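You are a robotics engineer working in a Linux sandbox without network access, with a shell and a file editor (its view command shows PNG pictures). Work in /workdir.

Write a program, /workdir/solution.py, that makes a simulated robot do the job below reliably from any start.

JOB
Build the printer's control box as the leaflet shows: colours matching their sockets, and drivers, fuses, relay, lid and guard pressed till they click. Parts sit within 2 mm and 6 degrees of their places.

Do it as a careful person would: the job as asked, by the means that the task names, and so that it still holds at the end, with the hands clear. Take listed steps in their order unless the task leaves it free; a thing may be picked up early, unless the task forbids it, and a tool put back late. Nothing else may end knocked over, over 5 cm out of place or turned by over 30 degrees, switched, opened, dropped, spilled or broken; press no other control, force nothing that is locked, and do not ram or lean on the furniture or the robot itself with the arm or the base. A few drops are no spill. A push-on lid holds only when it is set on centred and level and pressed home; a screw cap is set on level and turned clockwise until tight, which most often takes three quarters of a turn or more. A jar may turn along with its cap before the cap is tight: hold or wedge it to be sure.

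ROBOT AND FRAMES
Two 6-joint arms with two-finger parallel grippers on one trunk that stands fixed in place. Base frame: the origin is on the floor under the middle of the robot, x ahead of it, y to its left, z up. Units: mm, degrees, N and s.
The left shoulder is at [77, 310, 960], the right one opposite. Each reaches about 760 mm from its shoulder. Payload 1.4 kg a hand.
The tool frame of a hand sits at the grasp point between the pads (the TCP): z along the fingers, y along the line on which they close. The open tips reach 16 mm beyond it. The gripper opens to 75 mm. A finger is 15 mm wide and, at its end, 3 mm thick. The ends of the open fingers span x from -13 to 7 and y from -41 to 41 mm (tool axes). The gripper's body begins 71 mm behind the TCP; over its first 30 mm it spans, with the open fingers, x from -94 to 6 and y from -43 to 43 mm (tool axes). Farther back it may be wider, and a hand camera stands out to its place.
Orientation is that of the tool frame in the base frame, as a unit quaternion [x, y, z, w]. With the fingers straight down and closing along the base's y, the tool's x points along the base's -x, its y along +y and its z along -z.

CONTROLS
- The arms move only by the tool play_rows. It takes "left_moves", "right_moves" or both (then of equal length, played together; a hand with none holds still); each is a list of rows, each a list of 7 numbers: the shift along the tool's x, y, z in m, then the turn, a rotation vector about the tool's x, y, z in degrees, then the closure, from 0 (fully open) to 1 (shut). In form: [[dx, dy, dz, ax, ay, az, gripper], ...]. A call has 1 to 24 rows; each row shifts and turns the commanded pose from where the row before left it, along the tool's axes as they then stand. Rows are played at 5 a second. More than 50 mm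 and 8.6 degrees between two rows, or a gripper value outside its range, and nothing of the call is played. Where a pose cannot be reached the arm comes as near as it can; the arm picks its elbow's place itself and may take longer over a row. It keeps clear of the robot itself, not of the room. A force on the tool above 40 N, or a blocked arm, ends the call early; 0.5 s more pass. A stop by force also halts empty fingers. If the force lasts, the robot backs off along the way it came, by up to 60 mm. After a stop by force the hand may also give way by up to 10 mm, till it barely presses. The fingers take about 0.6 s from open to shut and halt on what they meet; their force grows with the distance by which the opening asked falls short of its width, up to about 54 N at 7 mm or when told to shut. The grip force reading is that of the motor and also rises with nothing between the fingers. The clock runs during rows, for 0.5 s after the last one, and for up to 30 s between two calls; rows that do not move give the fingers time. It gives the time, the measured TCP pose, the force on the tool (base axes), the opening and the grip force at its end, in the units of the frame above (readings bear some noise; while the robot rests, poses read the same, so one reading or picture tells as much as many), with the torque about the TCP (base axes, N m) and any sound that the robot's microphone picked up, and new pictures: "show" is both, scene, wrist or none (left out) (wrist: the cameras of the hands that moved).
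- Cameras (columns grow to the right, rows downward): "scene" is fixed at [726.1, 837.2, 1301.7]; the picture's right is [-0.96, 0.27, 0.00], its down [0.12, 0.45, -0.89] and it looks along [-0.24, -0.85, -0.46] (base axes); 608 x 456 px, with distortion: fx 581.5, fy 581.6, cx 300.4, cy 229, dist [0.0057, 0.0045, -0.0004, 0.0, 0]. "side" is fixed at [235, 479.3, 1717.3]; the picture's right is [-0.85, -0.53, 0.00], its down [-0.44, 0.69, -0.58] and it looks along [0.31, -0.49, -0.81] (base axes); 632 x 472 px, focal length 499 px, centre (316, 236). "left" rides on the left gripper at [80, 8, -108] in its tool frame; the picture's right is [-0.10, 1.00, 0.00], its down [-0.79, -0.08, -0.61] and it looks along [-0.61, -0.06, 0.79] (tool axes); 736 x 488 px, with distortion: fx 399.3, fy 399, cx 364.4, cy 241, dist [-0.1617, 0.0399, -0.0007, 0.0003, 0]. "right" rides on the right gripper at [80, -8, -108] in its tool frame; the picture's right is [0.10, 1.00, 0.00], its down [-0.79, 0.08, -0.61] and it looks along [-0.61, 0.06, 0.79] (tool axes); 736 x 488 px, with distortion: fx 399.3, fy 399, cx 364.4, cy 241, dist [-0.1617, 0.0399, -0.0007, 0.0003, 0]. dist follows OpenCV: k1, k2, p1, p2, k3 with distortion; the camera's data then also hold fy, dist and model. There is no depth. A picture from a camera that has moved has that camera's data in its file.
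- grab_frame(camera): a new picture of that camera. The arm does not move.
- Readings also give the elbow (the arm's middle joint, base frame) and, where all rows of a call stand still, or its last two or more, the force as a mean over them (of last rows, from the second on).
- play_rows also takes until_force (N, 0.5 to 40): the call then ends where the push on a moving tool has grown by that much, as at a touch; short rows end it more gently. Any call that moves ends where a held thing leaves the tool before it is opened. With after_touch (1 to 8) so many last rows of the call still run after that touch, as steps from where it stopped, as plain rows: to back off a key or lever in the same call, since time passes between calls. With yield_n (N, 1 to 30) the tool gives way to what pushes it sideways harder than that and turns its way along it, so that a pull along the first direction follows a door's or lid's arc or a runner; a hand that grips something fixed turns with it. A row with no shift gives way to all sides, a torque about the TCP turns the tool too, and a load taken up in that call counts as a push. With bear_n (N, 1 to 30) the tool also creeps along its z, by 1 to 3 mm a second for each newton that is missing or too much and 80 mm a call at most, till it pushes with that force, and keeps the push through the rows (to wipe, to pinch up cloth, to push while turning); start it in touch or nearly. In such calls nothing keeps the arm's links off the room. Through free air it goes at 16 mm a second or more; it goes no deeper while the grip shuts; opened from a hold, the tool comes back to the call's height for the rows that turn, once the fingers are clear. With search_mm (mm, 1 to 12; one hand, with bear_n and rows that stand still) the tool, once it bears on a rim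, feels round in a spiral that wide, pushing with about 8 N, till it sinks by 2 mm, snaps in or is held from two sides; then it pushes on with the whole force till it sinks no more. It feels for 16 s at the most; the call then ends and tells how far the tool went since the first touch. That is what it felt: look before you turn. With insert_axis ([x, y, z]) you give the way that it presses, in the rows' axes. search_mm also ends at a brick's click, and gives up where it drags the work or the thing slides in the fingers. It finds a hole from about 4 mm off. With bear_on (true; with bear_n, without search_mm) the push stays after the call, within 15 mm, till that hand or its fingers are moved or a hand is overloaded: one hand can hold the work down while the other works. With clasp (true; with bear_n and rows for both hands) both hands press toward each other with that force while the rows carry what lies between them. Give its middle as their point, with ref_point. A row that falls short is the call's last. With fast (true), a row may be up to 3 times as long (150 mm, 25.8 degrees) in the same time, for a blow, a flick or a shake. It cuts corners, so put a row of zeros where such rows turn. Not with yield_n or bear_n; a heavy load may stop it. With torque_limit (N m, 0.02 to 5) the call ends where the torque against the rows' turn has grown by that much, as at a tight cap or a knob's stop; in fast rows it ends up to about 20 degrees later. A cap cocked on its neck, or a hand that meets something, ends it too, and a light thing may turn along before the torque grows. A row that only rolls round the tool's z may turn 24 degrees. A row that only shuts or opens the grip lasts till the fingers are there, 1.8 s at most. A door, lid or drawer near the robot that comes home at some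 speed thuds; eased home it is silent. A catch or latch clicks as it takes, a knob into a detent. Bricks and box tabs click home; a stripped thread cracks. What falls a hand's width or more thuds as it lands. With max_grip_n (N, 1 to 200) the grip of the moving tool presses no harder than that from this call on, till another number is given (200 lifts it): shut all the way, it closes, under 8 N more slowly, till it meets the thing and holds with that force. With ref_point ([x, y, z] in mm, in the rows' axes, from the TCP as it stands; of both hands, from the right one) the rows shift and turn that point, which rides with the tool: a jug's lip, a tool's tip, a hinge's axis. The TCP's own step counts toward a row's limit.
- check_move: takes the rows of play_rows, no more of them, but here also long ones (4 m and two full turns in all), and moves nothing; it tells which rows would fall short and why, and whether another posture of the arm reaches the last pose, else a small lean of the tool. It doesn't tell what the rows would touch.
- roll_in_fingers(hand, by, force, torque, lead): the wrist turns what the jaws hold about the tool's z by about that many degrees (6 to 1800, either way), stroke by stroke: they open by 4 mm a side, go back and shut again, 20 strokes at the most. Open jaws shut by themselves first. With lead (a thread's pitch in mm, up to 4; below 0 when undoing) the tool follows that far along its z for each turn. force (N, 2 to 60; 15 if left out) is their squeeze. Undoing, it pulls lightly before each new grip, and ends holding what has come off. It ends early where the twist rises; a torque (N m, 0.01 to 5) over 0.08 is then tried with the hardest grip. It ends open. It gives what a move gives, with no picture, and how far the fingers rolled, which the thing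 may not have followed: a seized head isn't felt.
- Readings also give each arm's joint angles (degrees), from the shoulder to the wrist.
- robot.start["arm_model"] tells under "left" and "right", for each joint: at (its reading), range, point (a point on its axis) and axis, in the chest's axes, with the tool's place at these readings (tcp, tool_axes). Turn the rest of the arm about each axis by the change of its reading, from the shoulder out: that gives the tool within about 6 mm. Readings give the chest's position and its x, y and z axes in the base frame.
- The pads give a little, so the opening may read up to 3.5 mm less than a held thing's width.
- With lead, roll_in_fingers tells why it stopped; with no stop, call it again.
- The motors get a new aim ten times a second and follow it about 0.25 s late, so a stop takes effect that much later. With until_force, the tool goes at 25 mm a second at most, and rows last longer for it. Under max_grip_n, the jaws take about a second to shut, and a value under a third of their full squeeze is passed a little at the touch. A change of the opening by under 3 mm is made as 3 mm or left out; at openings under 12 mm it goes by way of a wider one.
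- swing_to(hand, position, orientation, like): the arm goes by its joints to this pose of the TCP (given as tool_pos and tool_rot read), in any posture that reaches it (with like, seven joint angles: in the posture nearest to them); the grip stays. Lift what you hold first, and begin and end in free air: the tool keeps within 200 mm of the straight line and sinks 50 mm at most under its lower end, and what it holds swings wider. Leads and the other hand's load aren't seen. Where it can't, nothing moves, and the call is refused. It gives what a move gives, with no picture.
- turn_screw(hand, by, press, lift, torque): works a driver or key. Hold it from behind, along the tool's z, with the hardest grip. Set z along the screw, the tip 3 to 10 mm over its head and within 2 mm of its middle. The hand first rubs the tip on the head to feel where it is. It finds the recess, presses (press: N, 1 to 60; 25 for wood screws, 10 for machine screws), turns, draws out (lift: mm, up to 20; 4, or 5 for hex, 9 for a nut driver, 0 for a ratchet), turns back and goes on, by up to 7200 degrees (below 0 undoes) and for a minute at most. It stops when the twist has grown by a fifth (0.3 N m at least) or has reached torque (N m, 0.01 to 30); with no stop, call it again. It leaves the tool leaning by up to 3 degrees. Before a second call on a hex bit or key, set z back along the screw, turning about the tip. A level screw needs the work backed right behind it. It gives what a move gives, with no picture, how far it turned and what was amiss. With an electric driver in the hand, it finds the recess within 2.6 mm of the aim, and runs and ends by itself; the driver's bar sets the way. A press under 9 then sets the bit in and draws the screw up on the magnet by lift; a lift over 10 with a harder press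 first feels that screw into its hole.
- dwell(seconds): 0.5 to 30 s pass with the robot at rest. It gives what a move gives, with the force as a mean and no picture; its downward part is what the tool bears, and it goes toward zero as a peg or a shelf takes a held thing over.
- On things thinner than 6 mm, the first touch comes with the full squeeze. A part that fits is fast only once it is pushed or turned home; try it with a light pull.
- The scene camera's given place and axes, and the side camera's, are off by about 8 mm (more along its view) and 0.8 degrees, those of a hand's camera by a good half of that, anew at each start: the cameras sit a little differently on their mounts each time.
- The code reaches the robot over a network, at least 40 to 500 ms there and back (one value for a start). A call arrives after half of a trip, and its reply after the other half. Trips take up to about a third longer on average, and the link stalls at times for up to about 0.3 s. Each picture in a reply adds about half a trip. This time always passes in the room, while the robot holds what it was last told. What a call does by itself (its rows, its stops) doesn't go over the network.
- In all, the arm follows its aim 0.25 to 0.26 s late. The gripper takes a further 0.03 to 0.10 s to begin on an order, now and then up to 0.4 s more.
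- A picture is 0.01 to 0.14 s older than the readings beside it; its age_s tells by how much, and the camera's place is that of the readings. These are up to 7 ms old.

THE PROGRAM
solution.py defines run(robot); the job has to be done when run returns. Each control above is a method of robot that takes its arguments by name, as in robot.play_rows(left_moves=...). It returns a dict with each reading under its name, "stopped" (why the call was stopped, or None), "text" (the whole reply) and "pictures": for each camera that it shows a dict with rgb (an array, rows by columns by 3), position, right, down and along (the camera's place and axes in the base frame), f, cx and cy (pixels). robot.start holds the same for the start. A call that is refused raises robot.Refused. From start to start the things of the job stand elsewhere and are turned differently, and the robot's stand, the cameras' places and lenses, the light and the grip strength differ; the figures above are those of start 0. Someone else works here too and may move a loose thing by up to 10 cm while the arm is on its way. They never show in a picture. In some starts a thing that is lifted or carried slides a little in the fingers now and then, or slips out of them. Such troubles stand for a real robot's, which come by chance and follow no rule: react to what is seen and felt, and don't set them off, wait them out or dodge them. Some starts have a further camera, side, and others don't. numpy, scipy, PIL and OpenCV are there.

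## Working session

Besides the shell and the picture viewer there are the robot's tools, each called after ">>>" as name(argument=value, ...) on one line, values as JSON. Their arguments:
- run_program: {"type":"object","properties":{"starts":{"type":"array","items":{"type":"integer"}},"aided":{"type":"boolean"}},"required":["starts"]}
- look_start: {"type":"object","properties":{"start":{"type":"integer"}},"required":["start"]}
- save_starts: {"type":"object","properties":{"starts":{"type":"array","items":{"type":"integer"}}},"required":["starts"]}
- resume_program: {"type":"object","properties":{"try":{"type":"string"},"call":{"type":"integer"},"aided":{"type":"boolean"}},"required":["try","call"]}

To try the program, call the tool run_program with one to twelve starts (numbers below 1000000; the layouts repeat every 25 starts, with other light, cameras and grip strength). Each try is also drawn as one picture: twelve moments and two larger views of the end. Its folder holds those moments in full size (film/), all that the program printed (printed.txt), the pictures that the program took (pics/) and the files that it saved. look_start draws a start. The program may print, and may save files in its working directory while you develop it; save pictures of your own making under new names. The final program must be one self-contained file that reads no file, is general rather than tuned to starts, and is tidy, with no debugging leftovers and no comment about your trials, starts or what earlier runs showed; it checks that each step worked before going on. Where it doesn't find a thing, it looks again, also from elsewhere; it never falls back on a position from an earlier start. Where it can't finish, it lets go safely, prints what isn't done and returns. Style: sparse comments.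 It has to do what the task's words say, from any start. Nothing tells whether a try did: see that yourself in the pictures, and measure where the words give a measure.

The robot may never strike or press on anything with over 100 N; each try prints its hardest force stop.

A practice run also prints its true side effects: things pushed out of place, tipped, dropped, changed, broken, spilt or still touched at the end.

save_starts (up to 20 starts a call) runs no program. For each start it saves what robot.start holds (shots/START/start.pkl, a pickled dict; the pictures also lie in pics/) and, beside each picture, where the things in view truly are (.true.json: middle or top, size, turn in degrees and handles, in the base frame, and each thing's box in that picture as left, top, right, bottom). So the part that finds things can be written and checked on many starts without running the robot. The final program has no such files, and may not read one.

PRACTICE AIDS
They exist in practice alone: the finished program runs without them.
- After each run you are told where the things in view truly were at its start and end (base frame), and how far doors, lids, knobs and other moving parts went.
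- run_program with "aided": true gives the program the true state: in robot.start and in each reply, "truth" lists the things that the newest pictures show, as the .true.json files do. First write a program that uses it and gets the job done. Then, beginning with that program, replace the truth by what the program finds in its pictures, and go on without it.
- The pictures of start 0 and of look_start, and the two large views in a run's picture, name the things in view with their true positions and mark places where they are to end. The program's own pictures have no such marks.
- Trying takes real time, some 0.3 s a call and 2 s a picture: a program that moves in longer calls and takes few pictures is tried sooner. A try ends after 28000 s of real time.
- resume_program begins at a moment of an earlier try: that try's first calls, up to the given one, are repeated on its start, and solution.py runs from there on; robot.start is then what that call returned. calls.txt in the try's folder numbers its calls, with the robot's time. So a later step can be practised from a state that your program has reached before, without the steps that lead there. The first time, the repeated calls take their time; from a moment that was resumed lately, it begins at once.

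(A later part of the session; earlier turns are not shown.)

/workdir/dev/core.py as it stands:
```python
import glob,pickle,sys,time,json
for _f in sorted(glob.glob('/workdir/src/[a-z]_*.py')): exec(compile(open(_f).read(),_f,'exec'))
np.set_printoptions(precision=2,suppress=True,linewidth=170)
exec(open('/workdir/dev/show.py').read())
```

```bash
cd /workdir; cat src/d_world.py src/f_find.py
```

```text
# ---------------------------------------------------------------- where everything is

TABLE, TRAY = 750., 754.
PINCH = np.array([-1., 0, 12])  # the spot between the pads that holds a part


class Thing:
    """T is the pose in the parent's frame: the room (None), an arm's camera or another thing.

    It looks the same after 1 / turns of a turn. Grips are (point, yaw of the hand, width, extra cost).
    They may be raised by lift for room. least is the score that a fit needs when the thing is searched for.
    """

    def __init__(self, name, model, colour=None, turns=1, grips=(), least=.53, lift=2):
        self.name, self.model, self.colour, self.turns = name, model, colour, turns
        self.grips, self.least, self.lift = grips, least, lift
        self.T = self.parent = self.slot = self.base = self.seat = self.depth = self.clicks = self.plan = None
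        self.lean, self.span = np.eye(4), 4

    def goes_on(self, base, seat, depth, clicks=True):
        """Its place on another thing, and how far above that it first touches."""
        self.base, self.seat, self.depth, self.clicks = base, seat, depth, clicks
        return self


class World:
    """A Kalman filter over the things' poses and each arm's errors.

    An arm's errors are four terms a joint (offset, gain, curve and a local wander), the play of the
    first joint and the camera's seat on its mount.
    """
    WANDER = np.array([.15, .1, .1, .12, .12, .12])
    ERRORS = np.r_[np.full(6, 2.5), np.full(6, 1.5), np.full(6, .6), WANDER, .1, 4, 4, 8, np.full(3, .006)]

    def __init__(self, arms, things):
        self.arms, self.things, size = arms, things, 0
        for item in (*arms, *things):
            count = len(self.ERRORS) if item in arms else 6
            item.slot, size = np.arange(size, size + count), size + count
        self.x, self.P = np.zeros(size), np.zeros((size, size))
        for arm in arms:
            arm.world, arm.seen_at = self, arm.q
            self.P[arm.slot, arm.slot] = self.ERRORS ** 2
            self.x[arm.slot[24]] = .2

    @staticmethod
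    def terms(arm, q):
        u = np.radians(q - [15, 55, 70, 50, 90, 0])
        one = np.ones_like(u)
        return np.concatenate([t[..., None] * np.eye(6) for t in (one, u, u * u, one)]
                              + [(one * np.eye(6)[0] * -arm.lash)[..., None]], -1)

    def error(self, arm, q):
        """True joint angles less their readings."""
        return self.terms(arm, q) @ self.x[arm.slot[:25]]

    def locate(self, item, camera=True):
        """Pose in the room, and its twist about the room's origin for a change of the state."""
        G = np.zeros((6, len(self.x)))
        if item is None:
            return np.eye(4), G
        if item in self.arms:
            q = item.q + self.error(item, item.q)
            T = item.kin.tool(q)
            G[:, item.slot[:25]] = adjoint(T) @ item.kin.jacobian(q) @ self.terms(item, item.q)
            if camera:
                T = T @ item.mount @ twist(self.x[item.slot[25:]])
                G[:, item.slot[25:]] = adjoint(T)
            return T, G
        base, G = self.locate(item.parent)
        G[:, item.slot] += adjoint(base @ pose(item.T[:3, 3]))
        return base @ item.T, G

    def where(self, item):
        """The pose of a thing or of an arm's tool."""
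        return self.locate(item, False)[0]

    def relative(self, arm, item):
        """Pose in the arm's camera, its twist for a change of the state, and that twist's covariance."""
        (C, Gc), (T, G) = self.locate(arm), self.locate(item, False)
        J = adjoint(inv(T)) @ (G - Gc)
        return inv(C) @ T, J, J @ self.P @ J.T + spread(.01, .005)

    def bottom(self, thing):
        """The lowest thing of its stack."""
        while thing.parent in self.things:
            thing = thing.parent
        return thing

    def known(self, thing):
        return self.bottom(thing).T is not None

    def stack(self, thing):
        return [t for t in self.things if self.bottom(t) is self.bottom(thing)]

    def put(self, thing, T, mm=(15, 15, .3), degrees=(.3, .3, 10), parent=None):
        thing.T, thing.parent = T, parent
        self.P[thing.slot], self.P[:, thing.slot] = 0, 0
        self.loosen(thing, mm, degrees, np.eye(3))

    def loosen(self, thing, mm, degrees, axes=None, about=None):
        """Let a thing have moved along and round these axes of its parent (the room's if left out)."""
        if axes is None:
            axes = self.locate(thing.parent)[0][:3, :3].T
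        A = adjoint(pose(np.zeros(3) if about is None else about - thing.T[:3, 3], axes))
        self.P[np.ix_(thing.slot, thing.slot)] += A @ spread(np.array(mm), np.array(degrees)) @ A.T

    def attach(self, thing, parent):
        (T, G), (base, Gb) = self.locate(thing), self.locate(parent)
        thing.T, thing.parent = inv(base) @ T, parent
        A = np.eye(len(self.x))
        A[thing.slot] = adjoint(inv(base @ pose(thing.T[:3, 3]))) @ (G - Gb)
        self.P = A @ self.P @ A.T

    def age(self, arm):
        """The wander is forgotten as the joints move on."""
        keep = np.exp(-np.abs(arm.q - arm.seen_at) / [1.5, 8, 8, 8, 8, 8] - .02)
        i, arm.seen_at = arm.slot[18:24], arm.q
        self.x[i] *= keep
        self.P[i] *= keep[:, None]
        self.P[:, i] *= keep
        self.P[i, i] += self.WANDER ** 2 * (1 - keep ** 2)
        self.P[arm.slot[:6], arm.slot[:6]] += .05 ** 2 * (1 - keep)

    def strain(self, arm, force):
        """Under a load the joints give by more than they read."""
        i = arm.slot[18:24]
        self.P[i, i] += (force * np.array([.01, .02, .02, .03, .03, .02])) ** 2

    def learn(self, arm, item, fit):
        T, J, S = self.relative(arm, item)
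        sight = np.r_[T[:3, 3] @ T[:3, :3], 0, 0, 0]
        size = 60 if item is arm else item.model.half.max()
        floor = spread(.03, 8 / size) + np.outer(sight, sight) * (.12 / size) ** 2 + S * .04 ** 2
        if item is not arm and item.colour == SLATE:
            floor += spread(np.array([1, 1, 4]), np.array([1, 1, .3]))
        damp = np.linalg.inv(np.eye(6) + fit.H @ floor)
        H, prior = damp @ fit.H, np.linalg.inv(S)
        after = np.linalg.inv(H + prior)
        gain = self.P @ J.T @ prior
        step = gain @ after @ damp @ (fit.H + prior) @ untwist(inv(T) @ fit.T)
        self.P -= gain @ (S - after) @ gain.T
        self.P = (self.P + self.P.T) / 2
        for a in self.arms:
            self.x[a.slot] += step[a.slot]
        for thing in self.things:
            if thing.T is not None:
                d = step[thing.slot]
                thing.T = pose(thing.T[:3, 3] + d[:3], rot(d[3:]) @ thing.T[:3, :3])

    def screens(self, arm, but=()):
        """What may hide a thing, in the camera's frame."""
        back = inv(self.locate(arm)[0])
        return ([(a.shape(), back @ self.where(a)) for a in self.arms]
                + [(t.model, back @ self.where(t)) for t in self.things
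                   if t not in but and self.known(t) and t.colour != SLATE])

    def match(self, view, model, T, S, others, slack=5):
        """The best fit of a model about T, searched as widely as the covariance S asks."""
        prior = np.linalg.inv(S)
        e = model.edges(view, T, others)
        if len(e['i']) < 15:
            return None
        P = e['P'][::max(1, len(e['P']) // 60)]
        flow = (view.pixel(xf(T @ np.array([twist(v) for v in 1e-4 * np.eye(6)]), P)) - view.pixel(xf(T, P))) * 1e4
        mean = flow.mean(1)
        shift = np.sqrt(np.linalg.eigvalsh(mean.T @ S @ mean)[-1])
        flow = (flow - mean[:, None]).reshape(6, -1)
        root = np.linalg.cholesky(S)
        power, modes = np.linalg.eigh(root.T @ (flow @ flow.T / len(P)) @ root)
        warp, modes = np.sqrt(np.maximum(power, 1e-9)), root @ modes
        fit = Fit(view, model, T, T, prior, others)
        if max(shift, warp[-1]) < 1.5 and fit.score > .5:
            return fit
        span = int(min(3 * shift, 90)) + slack
        for blur in range(1 + span // 25, 6):
            counts = (1.2 * warp / blur + .3).astype(int)
            if np.prod(2 * counts + 1) <= 36 or blur == 5:
                break
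        grid = np.array(list(itertools.product(*(np.arange(-n, n + 1) * 2 * blur / w for n, w in zip(counts, warp)))))
        grid = grid[np.argsort((grid ** 2).sum(1))[:36]]
        tries = sorted((sweep(view, model, T @ twist(modes @ g), span, others, blur) for g in grid), key=lambda t: -t[0])
        reaches = (4 * blur, 2.5 * blur, 4, 2.5, 1.5)[2 * (blur == 1):]
        fits = [fit] + [Fit(view, model, guess, T, prior, others, reaches) for _, guess in tries[:3]]
        return max(fits, key=lambda f: f.score * min(1, f.seen / max(g.seen for g in fits) / .8)
                   - .002 * f.surprise if f.seen else -9)

    def unsettle(self, thing, much):
        """Allow for a slide in the fingers or a push; with much over 1, for a tilt as well."""
        thing = self.bottom(thing)
        if thing.parent in self.arms:
            tool = inv(self.locate(thing.parent)[0]) @ self.where(thing.parent)
            self.loosen(thing, np.array([2, .3, 2]) * much, np.array([.8, 3, .8]) * much, tool[:3, :3], xf(tool, PINCH))
        else:
            level = much if much > 1 else 0
            self.loosen(thing, (2 * much, 2 * much, level), (level, level, 2 * much))

    def track(self, arm, view, thing, widen=True):
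        """Fit a thing where it is expected. True if it is there, False if not, None if it is out of sight."""
        stack, model = self.stack(thing), copy.copy(thing.model)
        model.mates = [(t.model, inv(self.where(thing)) @ self.where(t)) for t in stack if t is not thing]
        others, before, found = self.screens(arm, stack), self.P, []
        least = (.48 if thing.colour in (None, SLATE) else .4) + .07 * (not widen)
        view = view.even if thing.colour == SLATE else view
        for much in (0, 1, 3) if widen else (0,):
            self.P = before.copy()
            self.unsettle(thing, much)
            T, _, S = self.relative(arm, thing)
            fit = self.match(view, model, T, S, others)
            if fit is None or fit.seen < min(1.6 * model.half.max(), 60):
                break
            off_colour = fit.score < .6 and agreement(view, model, fit.T, others, {thing.colour} - {SLATE}) < .45
            score = fit.score - .005 * max(0, fit.surprise - 20) - .18 * off_colour
            leap = .3 * much + .5 * bool(much and thing.parent in self.arms)
            found.append((score - leap / np.sqrt(min(fit.seen, 150)), score - .02 * much, fit, self.P))
            if found[-1][0] > .56 or much and found[0][0] > max(found[-1][0], least + .03):
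                break
        self.P = before
        if not found:
            return None
        _, score, fit, P = max(found, key=lambda f: f[0])
        if score < least:
            return False
        self.P = P
        self.learn(arm, thing, fit)
        return True

    def calibrate(self, arm, view):
        """Find the camera's seat from the outline of the fingers."""
        T, _, S = self.relative(arm, arm)
        fit = self.match(view, finger_outline(arm.width), T, S, ())
        if fit is None or fit.score < .5:
            return False
        self.learn(arm, arm, fit)
        return True


class Terrain:
    """A height map of the known things; beyond the trays low clutter is assumed."""
    CORNER, SHAPE = np.array([0, -900]), (1800, 900)

    def __init__(self, world, trays, without=()):
        self.height = np.full(self.SHAPE, TABLE + 30, np.float32)
        things = [(t, world.where(t)) for t in world.things if world.known(t)]
        clear = np.vstack([xf(T, t.model.corners * 1.1) for t, T in things if t in trays] + [np.empty((0, 3))])
        if len(clear):
            self.paint(np.vstack([clear, clear * [0, 1, 1]]), TABLE)
        for t, T in things:
            if t.parent is None and t not in trays:
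                self.paint(disc(*xf(T, t.model.centre)[:2], np.linalg.norm(t.model.half[:2]) + 45), TABLE)
        solids = [xf(T, s[0]) for t, T in things if t not in without and world.bottom(t).parent is None
                  for s in t.model.solids]
        for P in sorted(solids, key=lambda P: P[:, 2].max()):
            self.paint(P, P[:, 2].max())
        self.height = cv2.dilate(self.height, np.ones((3, 3), np.uint8))

    def paint(self, P, z):
        cv2.fillConvexPoly(self.height, cv2.convexHull(np.int32(np.rint(P[:, :2] - self.CORNER))), float(z))

    def under(self, P):
        i = np.clip(np.rint(np.nan_to_num(P[..., :2]) - self.CORNER), 0, np.array(self.SHAPE[::-1]) - 1).astype(int)
        return self.height[i[..., 1], i[..., 0]]

    def room(self, T, points):
        """The least height of these points over the map, for each pose."""
        P = xf(T, points)
        return (P[..., 2] - self.under(P)).min(-1)
# ---------------------------------------------------------------- finding things

def resting_turns(model):
    """Rotations at which a thing lies still: on its feet and, if it is small, on any broad face of its hull."""
    if model.half.max() > 15:
        return [np.eye(3)]
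    planes = np.unique(ConvexHull(model.corners).equations.round(3), axis=0)
    heights = planes[:, :3] @ model.centre + planes[:, 3]
    feet = model.centre - planes[:, :3] * heights[:, None]
    steady = (feet @ planes[:, :3].T + planes[:, 3] < .02).all(1)
    return [Rotation.align_vectors(-UP, n)[0].as_matrix() for n in planes[steady, :3]]


def apart(thing, A, B):
    """The angle between two poses of a thing, given its symmetry."""
    return min(angle(inv(A) @ B @ flat(0, 0, 0, k * 360 / thing.turns)) for k in range(thing.turns))


class Finder:
    AREA = np.stack(np.mgrid[200:720, -720:680], -1).astype(np.float32)

    def __init__(self, world, trays):
        self.world, self.trays, self.lenience = world, trays, 0

    def floor(self, point):
        """The height of the table or tray under a point."""
        on = any((np.abs(xf(inv(self.world.where(t)), point)[:2]) < t.model.half[:2]).all()
                 for t in self.trays if t.T is not None)
        return TRAY if on else TABLE

    def lay(self, model, point, R):
        """The pose of a model that rests at this turn with its middle over the point."""
        low = ((model.corners - model.centre) @ R[2]).min()
        return pose(np.r_[point[:2], self.floor(point) - low] - R @ model.centre, R)

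    def settle(self, thing, T, mm=3, degrees=3):
        """Expect a thing near T, tipped onto its nearest face."""
        normal = max((R[2] for R in resting_turns(thing.model)), key=lambda n: n @ T[2, :3])
        R = Rotation.align_vectors(UP, T[:3, :3] @ normal)[0].as_matrix() @ T[:3, :3]
        unsure = 3 if any(t.T is None for t in self.trays) else .4
        level = 2 if thing.model.half.max() < 15 else .3
        self.world.put(thing, self.lay(thing.model, xf(T, thing.model.centre), R), (mm, mm, unsure), (level, level, degrees))

    def unhidden(self, arm, view):
        """Which pixels show neither a hand nor a known thing."""
        mask = view.valid.astype(np.uint8)
        for model, T in self.world.screens(arm):
            for corners, _, _ in model.solids:
                P = xf(T, corners)
                if P[:, 2].min() > 10:
                    cv2.fillConvexPoly(mask, cv2.convexHull(np.int32(view.pixel(P))), 0)
        return cv2.erode(mask, np.ones((9, 9), np.uint8))

    def from_above(self, arm, view, z, step=1):
        """The picture laid out on a level plane: its points, their colours and which of them show."""
        points = np.insert(self.AREA[::step, ::step], 2, z, 2)
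        P = xf(inv(self.world.locate(arm)[0]), points)
        uv = np.float32(view.pixel(P))
        shown = cv2.remap(self.unhidden(arm, view), uv[..., 0], uv[..., 1], cv2.INTER_NEAREST) > 0
        return points, view.colours(uv), shown & (P[..., 2] > 20)

    def find_tray(self, arm, view, tray):
        """Look for a rectangle of the tray's size that is less yellow than the table."""
        points, colours, shown = self.from_above(arm, view.even, TABLE + 6, 2)
        tint = cv2.GaussianBlur(colours[..., 2], (0, 0), 1.5)
        slope = np.stack(np.gradient(tint))
        size = np.linalg.norm(slope, axis=0)
        slope *= shown * size / (size ** 2 + 4) * (size < 25)
        for other in self.trays:
            if other.T is not None:
                slope *= (np.abs(xf(inv(self.world.where(other)), points)[..., :2]) > other.model.half[:2] + 15).any(-1)
        best = 0, None
        for yaw in np.arange(0, 180, 2.5):
            box = np.zeros((220, 220), np.float32)
            cv2.fillConvexPoly(box, np.int32(rect(0, 0, 165, 100) @ spin(2, yaw)[1::-1, :2].T + 110.5), 1)
            score = sum(cv2.filter2D(s, -1, k, borderType=cv2.BORDER_CONSTANT) for s, k in zip(slope, np.gradient(box)))
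            if score.max() / 530 > best[0]:
                best = score.max() / 530, flat(*points.reshape(-1, 3)[score.argmax(), :2], TABLE, yaw)
        if best[0] > .45:
            self.world.put(tray, best[1], (8, 8, .3), (.2, .2, 2))
            if self.world.track(arm, view, tray, False):
                return True
            tray.T = None
        return False

    def spots(self, arm, view, thing):
        """Points on the table at which the picture may show the thing, the likeliest first."""
        top = max(self.world.stack(thing), key=lambda t: (t.colour == ORANGE, t.colour == GREEN, t is thing))
        points = self.blobs(arm, view, top.colour, top.model.half) if top.colour else self.patterns(arm, view, top.model)
        front = min((self.world.where(t)[0, 3] - 150 for t in self.trays if t.T is not None), default=200)
        return [p for p in points if front < p[0] < 700 and abs(p[1]) < 680]

    def blobs(self, arm, view, colour, half):
        mask = (likeness(view.soft, colour) > .5) * self.unhidden(arm, view)
        mask = cv2.morphologyEx(mask, cv2.MORPH_CLOSE, np.ones((5, 5), np.uint8))
        stats, centres = (a[1:] for a in cv2.connectedComponentsWithStats(mask)[2:])
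        C, rays = self.world.locate(arm)[0], view.ray(centres)
        ranges = (C[2, 3] - TRAY - half[2]) / np.maximum(-rays @ C[2, :3], .05)
        points = xf(C, rays * ranges[:, None])
        share = stats[:, 4] * (ranges / view.f) ** 2 * rays[:, 2] ** 3 / (4 * np.sort(half)[1:].prod())
        ok = (share > .12) & (share < 1.7)
        return points[ok][np.argsort(np.abs(np.log(share[ok] / .7)))]

    def patterns(self, arm, view, model):
        points, colours, shown = self.from_above(arm, view, TRAY - 1 + 2 * model.half[2])
        light, score = np.sqrt(np.maximum(colours.mean(2), 0)), -1
        rays = unit(np.insert(np.stack(np.mgrid[-24:25, -24:25], -1).reshape(-1, 2), 2, -2000, 1))
        for yaw in range(0, 90, 15):
            pattern = model.hits(flat(0, 0, -2000 - 2 * model.half[2], yaw), rays, ())[3].mean(1).reshape(49, 49)
            pattern = cv2.GaussianBlur(np.sqrt(pattern, dtype=np.float32), (0, 0), 1)
            score = np.maximum(score, cv2.matchTemplate(light, pattern, cv2.TM_CCOEFF_NORMED))
        score = np.pad(score, 24) * shown
        peaks = (score == cv2.dilate(score, np.ones((41, 41), np.uint8))) & (score > .58)
        return points[peaks][np.argsort(-score[peaks])][:3] - UP * model.half[2]

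    def identify(self, arm, view, thing, point):
        """Put a thing, with all that sits on it, at the resting pose that best explains the picture about a point.

        Returns by how much that pose leads other turns of it, or None if none fits.
        """
        world, stack = self.world, self.world.stack(thing)
        C, others, thing.T = world.locate(arm)[0], world.screens(arm, stack), np.eye(4)
        model = thing.model if len(stack) == 1 else Model(
            [(xf(world.where(t), P), colour, weight) for t in stack for P, colour, weight in t.model.solids], 2)
        radius = view.f * np.linalg.norm(model.half) / np.linalg.norm(point - C[:3, 3])
        blur, step = 1 + int(radius / 50), 15 if radius < 40 else 10 if model.half[0] < 30 else 5
        turns = []
        for R, yaw in itertools.product(resting_turns(thing.model), np.arange(0, 360, step)):
            if all(apart(thing, pose(R=spin(2, yaw) @ R), pose(R=S)) > 2 for S in turns if thing.turns > 1):
                turns.append(spin(2, yaw) @ R)
        tries = [sweep(view, model, inv(C) @ self.lay(model, point, R), int(radius / 2) + 8, others, blur) for R in turns]
        fits = []

        def weigh(guess, reaches=None):
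            self.settle(thing, C @ guess, 15, 10)
            T, _, S = world.relative(arm, thing)
            fit = (Fit(view, model, guess, T, np.linalg.inv(S), others, reaches) if reaches
                   else world.match(view, model, T, S, others))
            if fit and fit.seen:
                fit.colours, fit.start = agreement(view, model, fit.T, others), thing.T
                fit.merit = (fit.score - .3) * fit.seen + 60 * fit.colours - .5 * fit.surprise
                fits.append(fit)
                fits.sort(key=lambda f: -f.merit)

        for _, guess in sorted(tries, key=lambda t: -t[0])[:12]:
            weigh(guess, (5 * blur, 3 * blur, 4, 2.5, 1.5))
        if radius > 60 and fits and .3 < fits[0].score < .6 and fits[0].colours > .5:
            for fit in fits[:6]:
                weigh(fit.T)
        if fits and thing.turns == 1:
            weigh(fits[0].T @ flat(0, 0, 0, 180), (2.5, 1.5))
        thing.T = None
        best = self.best = fits[0] if fits else None
        least = thing.least - self.lenience if len(stack) == 1 else .41
        if best is None or best.score < least or best.colours < .5 or best.seen < 2.5 * model.half.max():
            return None
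        self.settle(thing, best.start, 15, 10)
        world.learn(arm, thing, best)
        return best.merit - max((f.merit for f in fits if apart(thing, f.T, best.T) > 30), default=0)
```

```bash
cd /workdir; cat src/e_arm.py src/c_parts.py; cat dev/hooks.py
```

```text
# ---------------------------------------------------------------- moving a soft arm

class Trouble(Exception):
    pass


class Arm:
    """q holds the joint angles as read and cmd as commanded; goals are true poses of the tool."""
    STIFFNESS = np.radians([80, 80, 80, 14, 10, 10])

    def __init__(self, robot, name):
        self.robot, self.name, self.kin = robot, name, Kinematics(robot.start, name)
        self.world = self.slot = self.seen_at = self.last = None
        self.lash, self.closure, self.q, self.clicked = 0., 0., self.kin.q0, False
        self.drag = np.zeros((2, 6))
        self.shapes = {}
        self.read(robot.start, False)
        self.view = View(robot.start['pictures'][name])
        self.mount = inv(self.kin.tool(self.q)) @ self.view.given
        self.cmd = self.q

    def shape(self):
        opening = round(self.width * 2) / 2
        if opening not in self.shapes:
            self.shapes[opening] = hand_model(opening)
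        return self.shapes[opening]

    def read(self, reply, pictures=True):
        picture = reply.get('pictures', {}).get(self.name) if pictures else None
        self.view = View(picture) if picture else None
        key = self.name + '_'
        if self.view:
            T = self.view.given @ inv(self.mount)
        else:
            T = pose(reply[key + 'tool_pos'], Rotation.from_quat(reply[key + 'tool_rot']).as_matrix())
        q = self.kin.joints(T)
        self.lash, self.q = np.clip(self.lash + (q[0] - self.q[0]) / .2, -1, 1), q
        self.width = reply[key + 'grip_width']
        self.force = np.array(reply.get(key + 'mean force', reply[key + 'ft_force']), float)
        self.clicked |= any(line.startswith('heard') and ('snap' in line or 'click' in line)
                            for line in reply['text'].split('\n'))

    def sync(self, q=None):
        """Make the commanded pose known again by giving it outright."""
        q = self.q if q is None else q
        T = self.kin.tool(q)
        reply = self.robot.swing_to(hand=self.name, position=T[:3, 3].tolist(), like=np.insert(q, 2, 0).tolist(),
                                    orientation=Rotation.from_matrix(T[:3, :3]).as_quat().tolist())
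        self.cmd = q
        self.read(reply)

    def play(self, commands, still=0, show=False, closure=None, **options):
        """Command these joint angles, one set a row."""
        self.closure = self.closure if closure is None else closure
        path = [self.cmd]
        for q in commands:
            step = inv(self.kin.tool(path[-1])) @ self.kin.tool(q)
            count = int(max(np.linalg.norm(step[:3, 3]) / 45, angle(step) / 7.8)) + 1
            path += list(np.linspace(path[-1], q, count + 1)[1:])
        path = np.array(path + [path[-1]] * still)
        T = self.kin.tool(path)
        steps = untwist(inv(T[:-1]) @ T[1:]) * np.repeat([.001, 180 / np.pi], 3)
        rows = np.c_[np.where(np.abs(steps) < 1e-9, 0, steps), np.full(len(steps), self.closure)].tolist()
        for i in range(0, len(rows), 24):
            last = dict(show='wrist') if show and i + 24 >= len(rows) else {}
            reply = self.robot.play_rows(**{self.name + '_moves': rows[i:i + 24]}, **options, **last)
            self.read(reply)
            if reply['stopped'] or 'out of reach' in reply['text']:
                self.sync()
                raise Trouble('the %s arm was stopped: %s' % (self.name, reply['stopped'] or 'out of reach'))
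        self.cmd = path[-1]

    def look(self, *things, also=()):
        """Track these things in a fresh picture; those in also only serve as landmarks."""
        if self.view is None:
            self.play([], 1, show=True)
        self.last, self.view = self.view, None
        self.world.age(self)
        for thing in also:
            self.world.track(self, self.last, thing, False)
        return [self.world.track(self, self.last, thing) for thing in things]

    def tool(self):
        return self.world.where(self)

    def solve(self, T, straightest=1):
        """The joint readings at which the tool is truly at T."""
        true = q = self.kin.joints(T, straightest)
        for _ in range(2):
            q = true - self.world.error(self, q)
        return q

    def friction(self, q, way):
        """How far the command has to lead each joint to keep it moving that way."""
        w = xf(self.kin.tool(q), self.kin.wrist) - self.kin.base
        band = np.array([.4, .55 - .2 * way[1] + .0026 * np.hypot(w[0], w[1]), .95, .9, .9, .9])
        return way * (band + np.where(way > 0, *self.drag))

    def follow(self, qs, show=False, still=3, closure=None, **options):
        """Lead the joints along these readings against their friction, then let them rest."""
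        qs = np.array([self.q, *qs])
        ahead = np.arange(len(qs) - 1)
        commands = []
        for i in ahead:
            rest = qs[min(i + 5, len(qs) - 1)] - qs[max(min(i, len(qs) - 6), 0)]
            commands.append(qs[i + 1] + self.friction(qs[i + 1], np.sign(rest) * (np.abs(rest) > .12)))
        self.play(commands + [commands[-1]] * still + [qs[-1]], 1, show, closure, **options)

    def line(self, A, B):
        """Readings along a straight line, as far as the arm reaches."""
        return self.solve(between(A, B, np.linspace(0, 1, 16)), 12)

    def glide(self, qs, speed=28, **options):
        """Pass through these readings at about speed mm a row, easing in and out."""
        qs = np.vstack([self.q, np.clip(qs, *self.kin.limits.T + [[3], [-3]])])
        T = self.kin.tool(qs)
        steps = untwist(inv(T[:-1]) @ T[1:]).reshape(-1, 2, 3)
        ends = np.cumsum([0, *(np.linalg.norm(steps, axis=2) * [1, 260]).max(1) + 1e-6])
        left, marks = 0., []
        while left < ends[-1] - .2 or not marks:
            marks.insert(0, ends[-1] - left)
            left += min(speed, 1 + .9 * left, 6 + .5 * (ends[-1] - left))
        self.follow(np.array([np.interp(marks, ends, q) for q in qs.T]).T, **options)

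    def move(self, goal, **options):
        self.glide(self.line(self.tool(), goal), **options)

    def rise(self, height, **options):
        self.move(raised(self.tool(), height), speed=8, **options)

    def nudge(self, dq, show=False):
        """Pulse the joints on by dq and learn their friction from how far they got."""
        q, way = self.q, np.sign(dq)
        rows = 2 if np.abs(dq).max() < .6 else 4
        self.play([q + dq + self.friction(q, way)] * rows + [q + dq], 1, show)
        short = np.clip((dq - (self.q - q)) * way, -.4, .4)
        stuck = np.abs(self.q - q) < .03
        for side, moved in enumerate((way > 0, way < 0)):
            self.drag[side] += moved * np.where(stuck, np.maximum(.6 * short, .1), .5 * short)
        self.drag = np.clip(self.drag, -.6, .8)

    def creep(self, goal, point, mm, degrees, rise=0., tries=14):
        """Bring a point of the tool within mm (x, y, height) of its place at goal, or rise mm above it.

        With a rise, it aims so that lowering the shoulder alone sets the point on its place, and it ends
        if the point gets there by itself. x and y are along and across the fingers' plane.
        """
        self.drag *= .6
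        if self.kin.slack(self.solve(goal)) < -4:
            raise Trouble('a pose is out of reach')
        for attempt in range(tries + 1):
            T = self.tool()
            level = np.c_[np.cross(goal[:3, 1], UP), goal[:3, 1], UP].T
            A = np.kron(np.eye(2), level @ T[:3, :3]) @ adjoint(pose(-point))
            J = A @ self.kin.jacobian(self.q + self.world.error(self, self.q))
            miss = np.r_[level @ (xf(goal, point) - xf(T, point)), level @ rotvec(goal[:3, :3] @ T[:3, :3].T)]
            W = np.eye(6)
            if rise:
                if miss[2] > -.3 * rise:
                    return False
                W[:2, 2] = -J[:2, 1] / J[2, 1]
            miss = W @ miss + rise * np.eye(6)[2]
            scale = 1 / np.r_[mm, np.radians(degrees)] / (1 + max(0, attempt - 6) * .12)
            J, miss = scale[:, None] * (W @ J), scale * miss
            if np.abs(miss).max() < 1 or attempt == tries:
                return np.abs(miss).max() < 1
            best, caution = (np.inf, None), .004 if attempt < 6 else .02
            for chosen in itertools.product((0, 1), repeat=6):
                K = J * chosen
                noise = (K * K).sum(0)
                dq = np.linalg.solve(K.T @ K + np.diag(caution * noise + .01), K.T @ miss)
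                cost = ((miss - K @ dq) ** 2).sum() + noise @ (.06 ** 2 + caution * dq ** 2)
                if any(chosen) and cost < best[0]:
                    best = cost, dq
            self.nudge(best[1] * min(1, 2.5 / np.abs(best[1]).max()))

    def grip(self, opening, force=None, show=False):
        options = {} if force is None else dict(max_grip_n=force)
        self.play([], 5 if force else 3, show, 1 - opening / 75, **options)

    def sink(self, mm):
        """Lower the hand by the shoulder alone."""
        dq = np.eye(6)[1] * mm / -(self.tool()[2, :3] @ self.kin.jacobian(self.q)[:3, 1])
        self.play([self.q + self.friction(self.q, np.sign(dq)) + dq * share for share in (.3, .6, 1, 1)], 2)

    def touch_down(self):
        """Lower the hand till it, or what it holds, meets something."""
        down = np.r_[-.004 * self.kin.tool(self.cmd)[2, :3], 0, 0, 0, self.closure].tolist()
        for _ in range(5):
            reply = self.robot.play_rows(**{self.name + '_moves': [down] * 15}, until_force=5)
            self.read(reply)
            if reply['stopped'] or 'touch' in reply['text']:
                break
        self.sync()

    def press(self, force, point, way):
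        """Lead the joints so that a point of the tool pushes that way with this force. False if the arm balks."""
        J, way = self.kin.jacobian(self.q), way @ self.tool()[:3, :3]
        turns = np.sign(np.linalg.lstsq(J, np.r_[way, 0, 0, 0], rcond=None)[0]) * [0, 1, 1, 1, 0, 0]
        lead = way @ (adjoint(pose(-point)) @ J)[:3] * force * (180 / np.pi / 1000) / self.STIFFNESS
        goal = self.q + lead + .7 * self.friction(self.q, turns)
        try:
            self.play([(self.cmd + goal) / 2, goal], 3)
        except Trouble:
            return False
        return True

    def relax(self, **options):
        self.play([(self.cmd + self.q) / 2, self.q], 2, **options)
# ---------------------------------------------------------------- the parts, z up from their lowest point

PEGS = ((-49.5, -35.5), (49.5, -35.5), (-49.5, 35.5), (49.5, 4))
PINS = tuple(itertools.product((-16, 16), repeat=2))
DRIVER_SOCKETS = ((-36, 21), (-12, 21), (12, 21), (36, 21))
FUSE_SOCKETS = {'red fuse': (-38, -20), 'yellow fuse': (-20, -20)}
RELAY_SOCKET = (32, -20)
SOCKET_TOP = 9.1


def board_model():
    def strip(x, y, length, colour):
        return [prism(rect(x, y, 4.65, length), 1.6, SOCKET_TOP, colour, .5 if colour == BLACK else 1),
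                mark(rect(x, y, 1.5, length - 3.1), SOCKET_TOP, DARK)]

    solids = [prism(rect(0, 0, 109.55, 81.6, 2), 0, 1.6, GREEN), prism(rect(2, -9, 20, 12.9), 1.6, 21.3, DARK, .5),
              prism(rect(2, -28, 12, 12), 1.6, 2.9, BLACK), prism(rect(50.8, -20, 6.7, 12), 1.6, 6.4, STEEL)]
    solids += [prism(disc(-50, y, 2.9), 1.6, 8.6, STEEL, .3) for y in (6, -4)]
    for x, y in PEGS:
        solids += [mark(disc(x, y, 3.95), 1.6, GOLD), mark(disc(x, y, 2.3), 1.6, DARK, 2)]
    for x, y in DRIVER_SOCKETS:
        solids += strip(x - 6.35, y, 22, RED) + strip(x + 6.35, y, 22, BLACK)
    for (x, y), colour in zip(FUSE_SOCKETS.values(), (RED, YELLOW)):
        solids += strip(x, y, 18.5, colour)
    for dx in (-5, 5):
        solids += strip(RELAY_SOCKET[0] + dx, RELAY_SOCKET[1], 16.5, BLUE)
    return Model(solids, 2)


def case_model():
    solids, outer = [prism(rect(0, 0, 123.6, 95.7, .6), 2.7, 6.5, BLUE)], rect(0, 0, 123.8, 95.9, 3)
    for s in (1, -1):
        solids += [prism(s * outer[:6], 6.5, 22, BLUE), prism(rect(s * 60.4, 0, 3, 89.9), 6.5, 22, BLUE)]
    for x, y in PEGS:
        solids += [prism(disc(x, y, 3.9), 6.5, 11.2, BLUE), peg(x, y, 1.85, 11.2, 18.3, BLUE)]
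    return Model(solids, 2)


def driver_model():
    solids = [prism(rect(0, 0, 15.2, 20.3), 8.6, 10.4, WHITE), mark(rect(-6.75, 0, 1.7, 19), 10.4, RED),
              prism(rect(0, 0, 11.95, 12.85), 10.4, 12.4, BLUE)]
    for x, colour in ((-6.35, RED), (6.35, BLACK)):
        solids += [prism(rect(x, 0, 2.5, 20.3), 6.15, 8.6, colour), prism(rect(x, 0, .1, 18.4), 0, 6.15, GREY, 0)]
    return Model(solids + [prism(rect(x, 0, 1.15, 12.85), 12.4, 22.1, BLUE) for x in (-5.4, -1.8, 1.8, 5.4)], 1.2)


def fuse_model(colour):
    return Model([prism(rect(0, 0, 6.3, 18.75), 16.9, 19.5, colour), prism(rect(0, 0, 4.25, 18.75), 6.65, 16.9, colour),
                  prism(rect(0, 0, .6, 14), 0, 6.65, BLACK, 0)], 1.2)


def relay_model():
    blades = [prism(rect(x, y, .8, 4), 0, 6.5, GREY) for x in (-5.1, 5.1) for y in (-4.1, 4.1)]
    return Model([prism(rect(0, 0, 15.15, 19), 6.5, 22.5, BLUE)] + blades, 1.2)


def lid_model():
    return Model([prism(rect(0, 0, 124, 96, 2.5), 5, 29, ORANGE), prism(rect(0, 0, 52, 52, 3.5), 29, 38.9, ORANGE),
                  prism(rect(0, 0, 117, 89), 0, 5, ORANGE, 0), mark(disc(0, 0, 18, 24), 38.9, RUST)]
                 + [peg(x, y, 1.4, 38.9, 55.5, STEEL) for x, y in PINS], 2)


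def fan_model():
    return Model([prism(rect(0, 0, 40, 40, 2.6), .3, 10, BLACK), mark(disc(0, 0, 18.7, 24), 10, DARK, 1, .5),
                  mark(disc(0, 0, 7.6, 24), 10, (130, 130, 130), 2)]
                 + [mark(disc(x, y, 1.8, 10), 10, DARK) for x, y in PINS], 1.6)


def guard_model():
    rings = ((18, SHADE), (12.5, WHITE), (10.5, SHADE), (5, WHITE))
    return Model([prism(rect(0, 0, 40, 40, 2.6), .3, 8.7, WHITE), mark(rect(0, 0, 38, 2), 8.7, WHITE, 5),
                  mark(rect(0, 0, 2, 38), 8.7, WHITE, 6)]
                 + [mark(disc(0, 0, r, 24), 8.7, colour, k + 1) for k, (r, colour) in enumerate(rings)]
                 + [mark(disc(x, y, 1.75, 10), 8.7, SHADE) for x, y in PINS], 1.6)


def tray_model():
    rims = [rect(0, s * 97.5, 330, 5) for s in (1, -1)] + [rect(s * 162.5, 0, 5, 190) for s in (1, -1)]
    model = Model([prism(rect(0, 0, 329, 199), 0, 4, SLATE, 0)] + [prism(rim, 0, 9, SLATE) for rim in rims], 4, True)
    model.weight *= (np.abs(model.P[:, :2]) > [164.9, 99.9]).any(1) & (np.abs(model.P[:, :2]) < [155, 90]).any(1)
    return model


def finger_solids(side, opening, pad):
    """One finger in the tool's frame, grown by pad."""
    def section(z, front, back, thick):
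        return [(front + pad, -pad, z), (front + pad, thick + pad, z), (back - pad, -pad, z), (back - pad, 2.8 + pad, z)]

    tip, kink = section(16 + pad, 5, -4.9, 2.8), section(-10.2, 4.5, -32.7, 7.9)
    root = section(-45, 4.5, -88, 22.4) + section(-32, 4.5, -60, 17) + (section(-64, 4.5, -88, 24) if pad else [])
    return [((np.array(P) + [0, opening / 2, 0]) * [1, side, 1], BLACK, 0 if pad else 1) for P in (tip + kink, kink + root)]


def finger_outline(opening):
    model = Model(finger_solids(1, opening, 0) + finger_solids(-1, opening, 0), outline_only=True)
    model.weight *= (model.P[:, 2] > -4) | (model.P[:, 2] > -40) & (model.P[:, 0] > 3)
    return model


def hand_model(opening):
    return Model(finger_solids(1, opening, .7) + finger_solids(-1, opening, .7)
                 + [prism(rect(-43, 0, 102, opening + 70), -130, -57, BLACK, 0)])


def hand_points():
    """Points on the lower side of a hand, and the way that each goes as it opens."""
    edge = np.array([(4.5, 24, -45), (4.5, 8, -10), (5, 2.8, 16), (-5, 2.8, 16), (-32.7, 2.8, -10.2), (-60, 6, -27),
                     (-88, 24, -33)])
    edge = np.vstack([np.linspace(a, b, n) for a, b, n in zip(edge, edge[1:], (6, 8, 4, 12, 7, 5))])
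    finger = np.vstack([edge, edge * [1, 0, 1]])
    body = np.mgrid[-94:8:7j, -55:55:7j, -57:-57:1j].reshape(3, -1).T
    camera = np.mgrid[-17:17:3j, -26:26:5j, -17:17:2j].reshape(3, -1).T @ spin(1, 37.6) + [80, 0, -108]
    sides = np.repeat([.5, -.5, 0], [len(finger), len(finger), len(body) + len(camera)])
    return np.vstack([finger, finger * [1, -1, 1], body, camera]), np.outer(sides, [0, 1, 0])
import pickle, time
np.set_printoptions(precision=2, suppress=True, linewidth=190)
LOOKS=[];VERB=[1];CUR={}
_match=World.match
def match(self,view,model,T,S,others,slack=5):
    f=_match(self,view,model,T,S,others,slack);CUR.setdefault('fits',[]).append(f);return f
World.match=match
_track=World.track
def track(self,arm,view,thing,widen=True):
    CUR['fits']=[];r=_track(self,arm,view,thing,widen)
    if widen or r is False and thing.colour!=SLATE: (CUR['log'].append if CUR.get('inlook') else lambda t:LOG('      +',t))('%s %s'%(thing.name,'-' if r is None else ('' if r else 'NO ')+'/'.join('%.2f,s%.0f'%(f.score,f.surprise) for f in CUR['fits'] if f is not None and f.seen)+' n%d'%CUR['fits'][0].seen))
    return r
World.track=track
_look=Arm.look
def look(self,*things,also=()):
    CUR['log']=[];CUR['inlook']=1;r=_look(self,*things,also=also);CUR['inlook']=0;w=self.world
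    things=(*things,*[t.base for t in things if t.parent is self and t.base])
    items=[(t.model,w.relative(self,t)[0]) for t in (*things,*also) if w.known(t)]
    others=[s for s in w.screens(self) if not any(s[0] is m and np.allclose(s[1],T) for m,T in items)]
    n=len(LOOKS);LOOKS.append(1)
    cv2.imwrite('look%03d.jpg'%n,draw(self.last,items,1.5,[40,20,824,532],others=others),[1,88])
    with open('looks.pkl','ab') as fh: pickle.dump(dict(n=n,hand=self.name,q=self.q,width=self.width,pic=CUR.get('pic'+self.name),x=w.x.copy(),P=w.P.astype('f4'),call=self.robot.__dict__.get('n',0),cam=w.locate(self)[0],tool=self.tool(),things={t.name:(w.where(t),getattr(t.parent,'name',None)) for t in w.things if w.known(t)}),fh)
    if VERB[0]: LOG('  look%03d'%n,self.name[0],'; '.join(CUR['log']))
    return r
Arm.look=look
_read=Arm.read
def read(self,reply,pictures=True):
    _read(self,reply,pictures);CUR['t']=reply['time'];CUR['reply']=reply
    if 'truth' in reply: CUR['truth']=reply['truth']
    if self.view is not None: CUR['pic'+self.name]=reply['pictures'][self.name]
    extra=[l for l in reply['text'].split('\n') if not l.startswith(('left_','right_','chest','time','left joints','right joints','truth','stops so far'))]
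    if extra and pictures: LOG('   >>',extra)
Arm.read=read
_f=[]
def LOG(*a):
    with open('log.txt','a') as fh: print('%6.1f'%CUR.get('t',0),*a,file=fh)

def err(A,B): return untwist(inv(A)@B)*[1,1,1,57.3,57.3,57.3]
def wrapm(cls,name,fn):
    old=getattr(cls,name)
    def new(self,*a,**k):
        t=CUR.get('t',0);c=time.process_time();r=old(self,*a,**k);CUR['dt']=CUR.get('t',0)-t;CUR['cpu']=time.process_time()-c;fn(self,r,*a,**k);return r
    setattr(cls,name,new)
_nudge=Arm.nudge
def nudge(self,dq,show=False):
    q=self.q;d=self.drag.copy();_nudge(self,dq,show);CUR['nn']=CUR.get('nn',0)+1
    with open('nudges.pkl','ab') as fh: pickle.dump((self.name,q,dq,self.q-q,d,self.force,CUR['nn']),fh)
Arm.nudge=nudge
def _cr(s,r,*a,**k): LOG('  creep',r,CUR.get('nn',0));CUR['nn']=0
wrapm(Arm,'creep',_cr)
def _pl(s,r,part,places,*a,**k):
    if r is None: LOG('PLAN',part.name,None,len(places),'cpu %.1f'%CUR['cpu']);return
    A=s.world.where(part)@r.grasp;B=r.place@r.grasp;CUR['seat']=None
    LOG('PLAN',part.name,r.arm.name,'w',r.width,'tilt %.0f %.0f'%(tilt_of(A),tilt_of(B)),r.arm.solve(A).round(),r.arm.solve(B).round(),'to',r.place[:3,3].round(),'yaw %.0f up %.2f'%(heading(r.place),r.place[2,2]),'cpu %.1f'%CUR['cpu'])
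wrapm(Job,'plan',_pl)
wrapm(Job,'take',lambda s,r,part,plan:LOG(' took',part.name,plan.arm.width,err(inv(plan.grasp),s.in_hand(part))))
wrapm(Job,'set_down',lambda s,r,part:LOG(' set',part.name,err(part.plan.place,s.world.where(part))))
_gap=Job.gap
def gap(s,part,seat): CUR['gap']=(s,part,seat);return _gap(s,part,seat)
Job.gap=gap
def G(): return err(np.eye(4),_gap(*CUR['gap']))
wrapm(Job,'line_up',lambda s,r,part,seat,off:LOG(' lined',part.name,off,G()))
wrapm(Arm,'sink',lambda s,r,mm:LOG('  sink',G()[:3] if 'gap' in CUR else '',s.force))
wrapm(Arm,'press',lambda s,r,f,p,w:LOG('  press',f,'%.2f'%(G()[2]+GIVE*f),G()[:2],s.force))

import sys, types, io
class _Counter:
    def __init__(s,robot): s.r=robot;s.n=0;s.start=robot.start;s.Refused=robot.Refused
    def __getattr__(s,k):
        f=getattr(s.r,k)
        def g(**a): s.n+=1;return f(**a)
        return g
def save_state(job,tag):
    sys.modules[__name__]=types.SimpleNamespace(**globals())
    class P(pickle.Pickler):
        def persistent_id(s,o): return 'robot' if o is job.robot else 'view' if isinstance(o,View) else None
    with open('state_%03d_%s.pkl'%(job.robot.n,tag.replace(' ','')),'wb') as fh: P(fh).dump(job)
def load_state(fn,robot):
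    class U(pickle.Unpickler):
        def persistent_load(s,p): return robot if p=='robot' else None
        def find_class(s,m,n): return globals()[n] if m.startswith('<') else super().find_class(m,n)
    return U(open(fn,'rb')).load()

def _id(s,r,arm,view,thing,point):
    b=s.best;LOG('  ident',thing.name,point.round(),None if r is None else 'lead %.0f'%r,'' if b is None else '%.2f c%.2f n%d s%.0f'%(b.score,b.colours,b.seen,b.surprise),'' if thing.T is None else 'yaw %.0f up %s'%(heading(thing.T),thing.T[2,:3].round(1)),'cpu %.1f'%CUR['cpu'])
wrapm(Finder,'identify',_id)
wrapm(Finder,'find_tray',lambda s,r,a,v,t:r and LOG('  tray',t.T[:3,3].round(),round(heading(t.T))))
wrapm(Job,'is_home',lambda s,r,arm,part,seat:LOG('HOME' if r else 'NOT HOME',part.name,G()))
wrapm(Job,'search',lambda s,r,near:CUR['dt'] and LOG('SEARCHED %.0fs cpu %.0f'%(CUR['dt'],CUR['cpu'])))
_install=Job.install
def install(s,part): save_state(s,part.name);_install(s,part)
Job.install=install
_recover=Job.recover
def recover(s,t): LOG('TROUBLE',t);return _recover(s,t)
Job.recover=recover
_run=run
def run(robot):
    if not RESUME: _run(_Counter(robot));print('t',CUR['t']);return
    robot=_Counter(robot);robot.n=int(RESUME.split('state_')[1][:3]);job=refresh(load_state(RESUME,robot))
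    def build(job):
        while job.todo: job.install(job.todo[0]);job.todo.pop(0)
    cls=Job;cls.build=build;cls.__init__=lambda *a:None;cls.__new__=lambda *a:job
    if 'before' in globals(): before(job)
    _run(robot);print('t',CUR['t'])
def refresh(job):
    r=types.SimpleNamespace(start=pickle.load(open('/workdir/shots/0/start.pkl','rb')));new=Job(r)
    for a,b in zip(job.world.things,new.world.things):
        for k,v in vars(b).items():
            if k not in('T','parent','slot','base','plan'): setattr(a,k,v)
    for k,v in vars(new).items():
        if k not in vars(job): setattr(job,k,v)
    for a in job.arms:
        a.shapes={}
        for k,v in vars(new.left).items():
            if k not in vars(a): setattr(a,k,v)
    return job
RESUME=None
```

```bash
cd /workdir; ls runs/028_start19 | grep -v look | head -40; ls runs/028_start19/film | head -20; grep -n -i "guard\|tray" runs/028_start19/log.txt | head -40; cat dev/t42.py; cat dev/lib.py
```

```text
calls.txt
film
film.png
log.txt
nudges.pkl
pics
printed.txt
solution.py
state_002_board.pkl
state_095_driver1.pkl
state_119_driver2.pkl
state_144_driver3.pkl
state_169_driver4.pkl
state_195_redfuse.pkl
state_217_yellowfuse.pkl
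state_243_relay.pkl
state_313_lid.pkl
state_341_fan.pkl
state_380_guard.pkl
00_0s.png
01_48s.png
02_85s.png
03_139s.png
04_185s.png
05_261s.png
06_323s.png
07_450s.png
08_561s.png
09_769s.png
10_899s.png
11_1012s.png
2:  11.3   tray [427. 177. 750.] 90
37: 179.4   ident guard [ 496. -487.  757.] lead 130 0.94 c1.00 n324 s2 yaw 74 up [-0.  0.  1.] cpu 0.7
44: 215.7   tray [ 429. -355.  750.] 88
346:1004.3 PLAN guard None 4 cpu 0.0
347:1004.3 PLAN guard None 768 cpu 0.0
exec(open('/workdir/dev/lib.py').read());_e=err
exec(open('/workdir/dev/hooks.py').read());LOG=print;CUR['dt']=0
job=refresh(load_state(sys.argv[1],None));w=job.world
for t in w.things: print(t.name,w.where(t)[:3,3].round(1),round(heading(w.where(t))),w.where(t)[2,:3].round(3)) if w.known(t) and t.parent is None else 0
p=job.todo[0];a=job.right
tilts=np.arange(-12,40,6);T=job.terrain()
for point,yaw,width,c in p.grips:
    tools=w.where(p)@hold(point,yaw,tilts)
    print(yaw,job.strain(a,tools).round(),np.min([T.room(tools,HAND+SPREADS*(width+g)) for g in(12,17)],0).round(1))
exec(open('/workdir/dev/core.py').read())
def looks(run): return allp(sorted(glob.glob('/workdir/runs/%s*/looks.pkl'%run),key=len)[0])
def err(A,B): return untwist(inv(A)@B)*[1,1,1,57.3,57.3,57.3]
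class Fake: pass
def allp(fn):
    out=[];fh=open(fn,'rb')
    while 1:
        try: out.append(pickle.load(fh))
        except EOFError: return out
def job_at(run,n,L=None):
    L=L or looks(run);s=int(run.split('start')[1])%25
    r=Fake();r.start=pickle.load(open(f'/workdir/shots/{s}/start.pkl','rb'));j=Job(r);w=j.world;l=L[n]
    w.x=l['x'].copy();a=j.left if l['hand']=='left' else j.right;o=j.right if a is j.left else j.left
    o.q=o.solve(hold((270,np.sign(o.kin.base[1])*400,950),0,0));a.q=l['q'];a.width=l['width'];a.seen_at=a.q
    a.lash=min((-1,0,1),key=lambda k:(setattr(a,'lash',k),np.abs(w.where(a)-l['tool']).max())[1])
    a.mount=inv(l['tool'])@l['cam']@inv(twist(w.x[a.slot[25:]]))
    byname={t.name:t for t in w.things};byname.update(left=j.left,right=j.right)
    for nm,(T,p) in l['things'].items():
        t=byname[nm];t.parent=byname.get(p);t.T=T if p is None else inv(l['cam'] if p in('left','right') else l['things'][p][0])@T
    if 'P' in l: w.P=l['P'].astype(float)
    return j,a,View(l['pic'])
```

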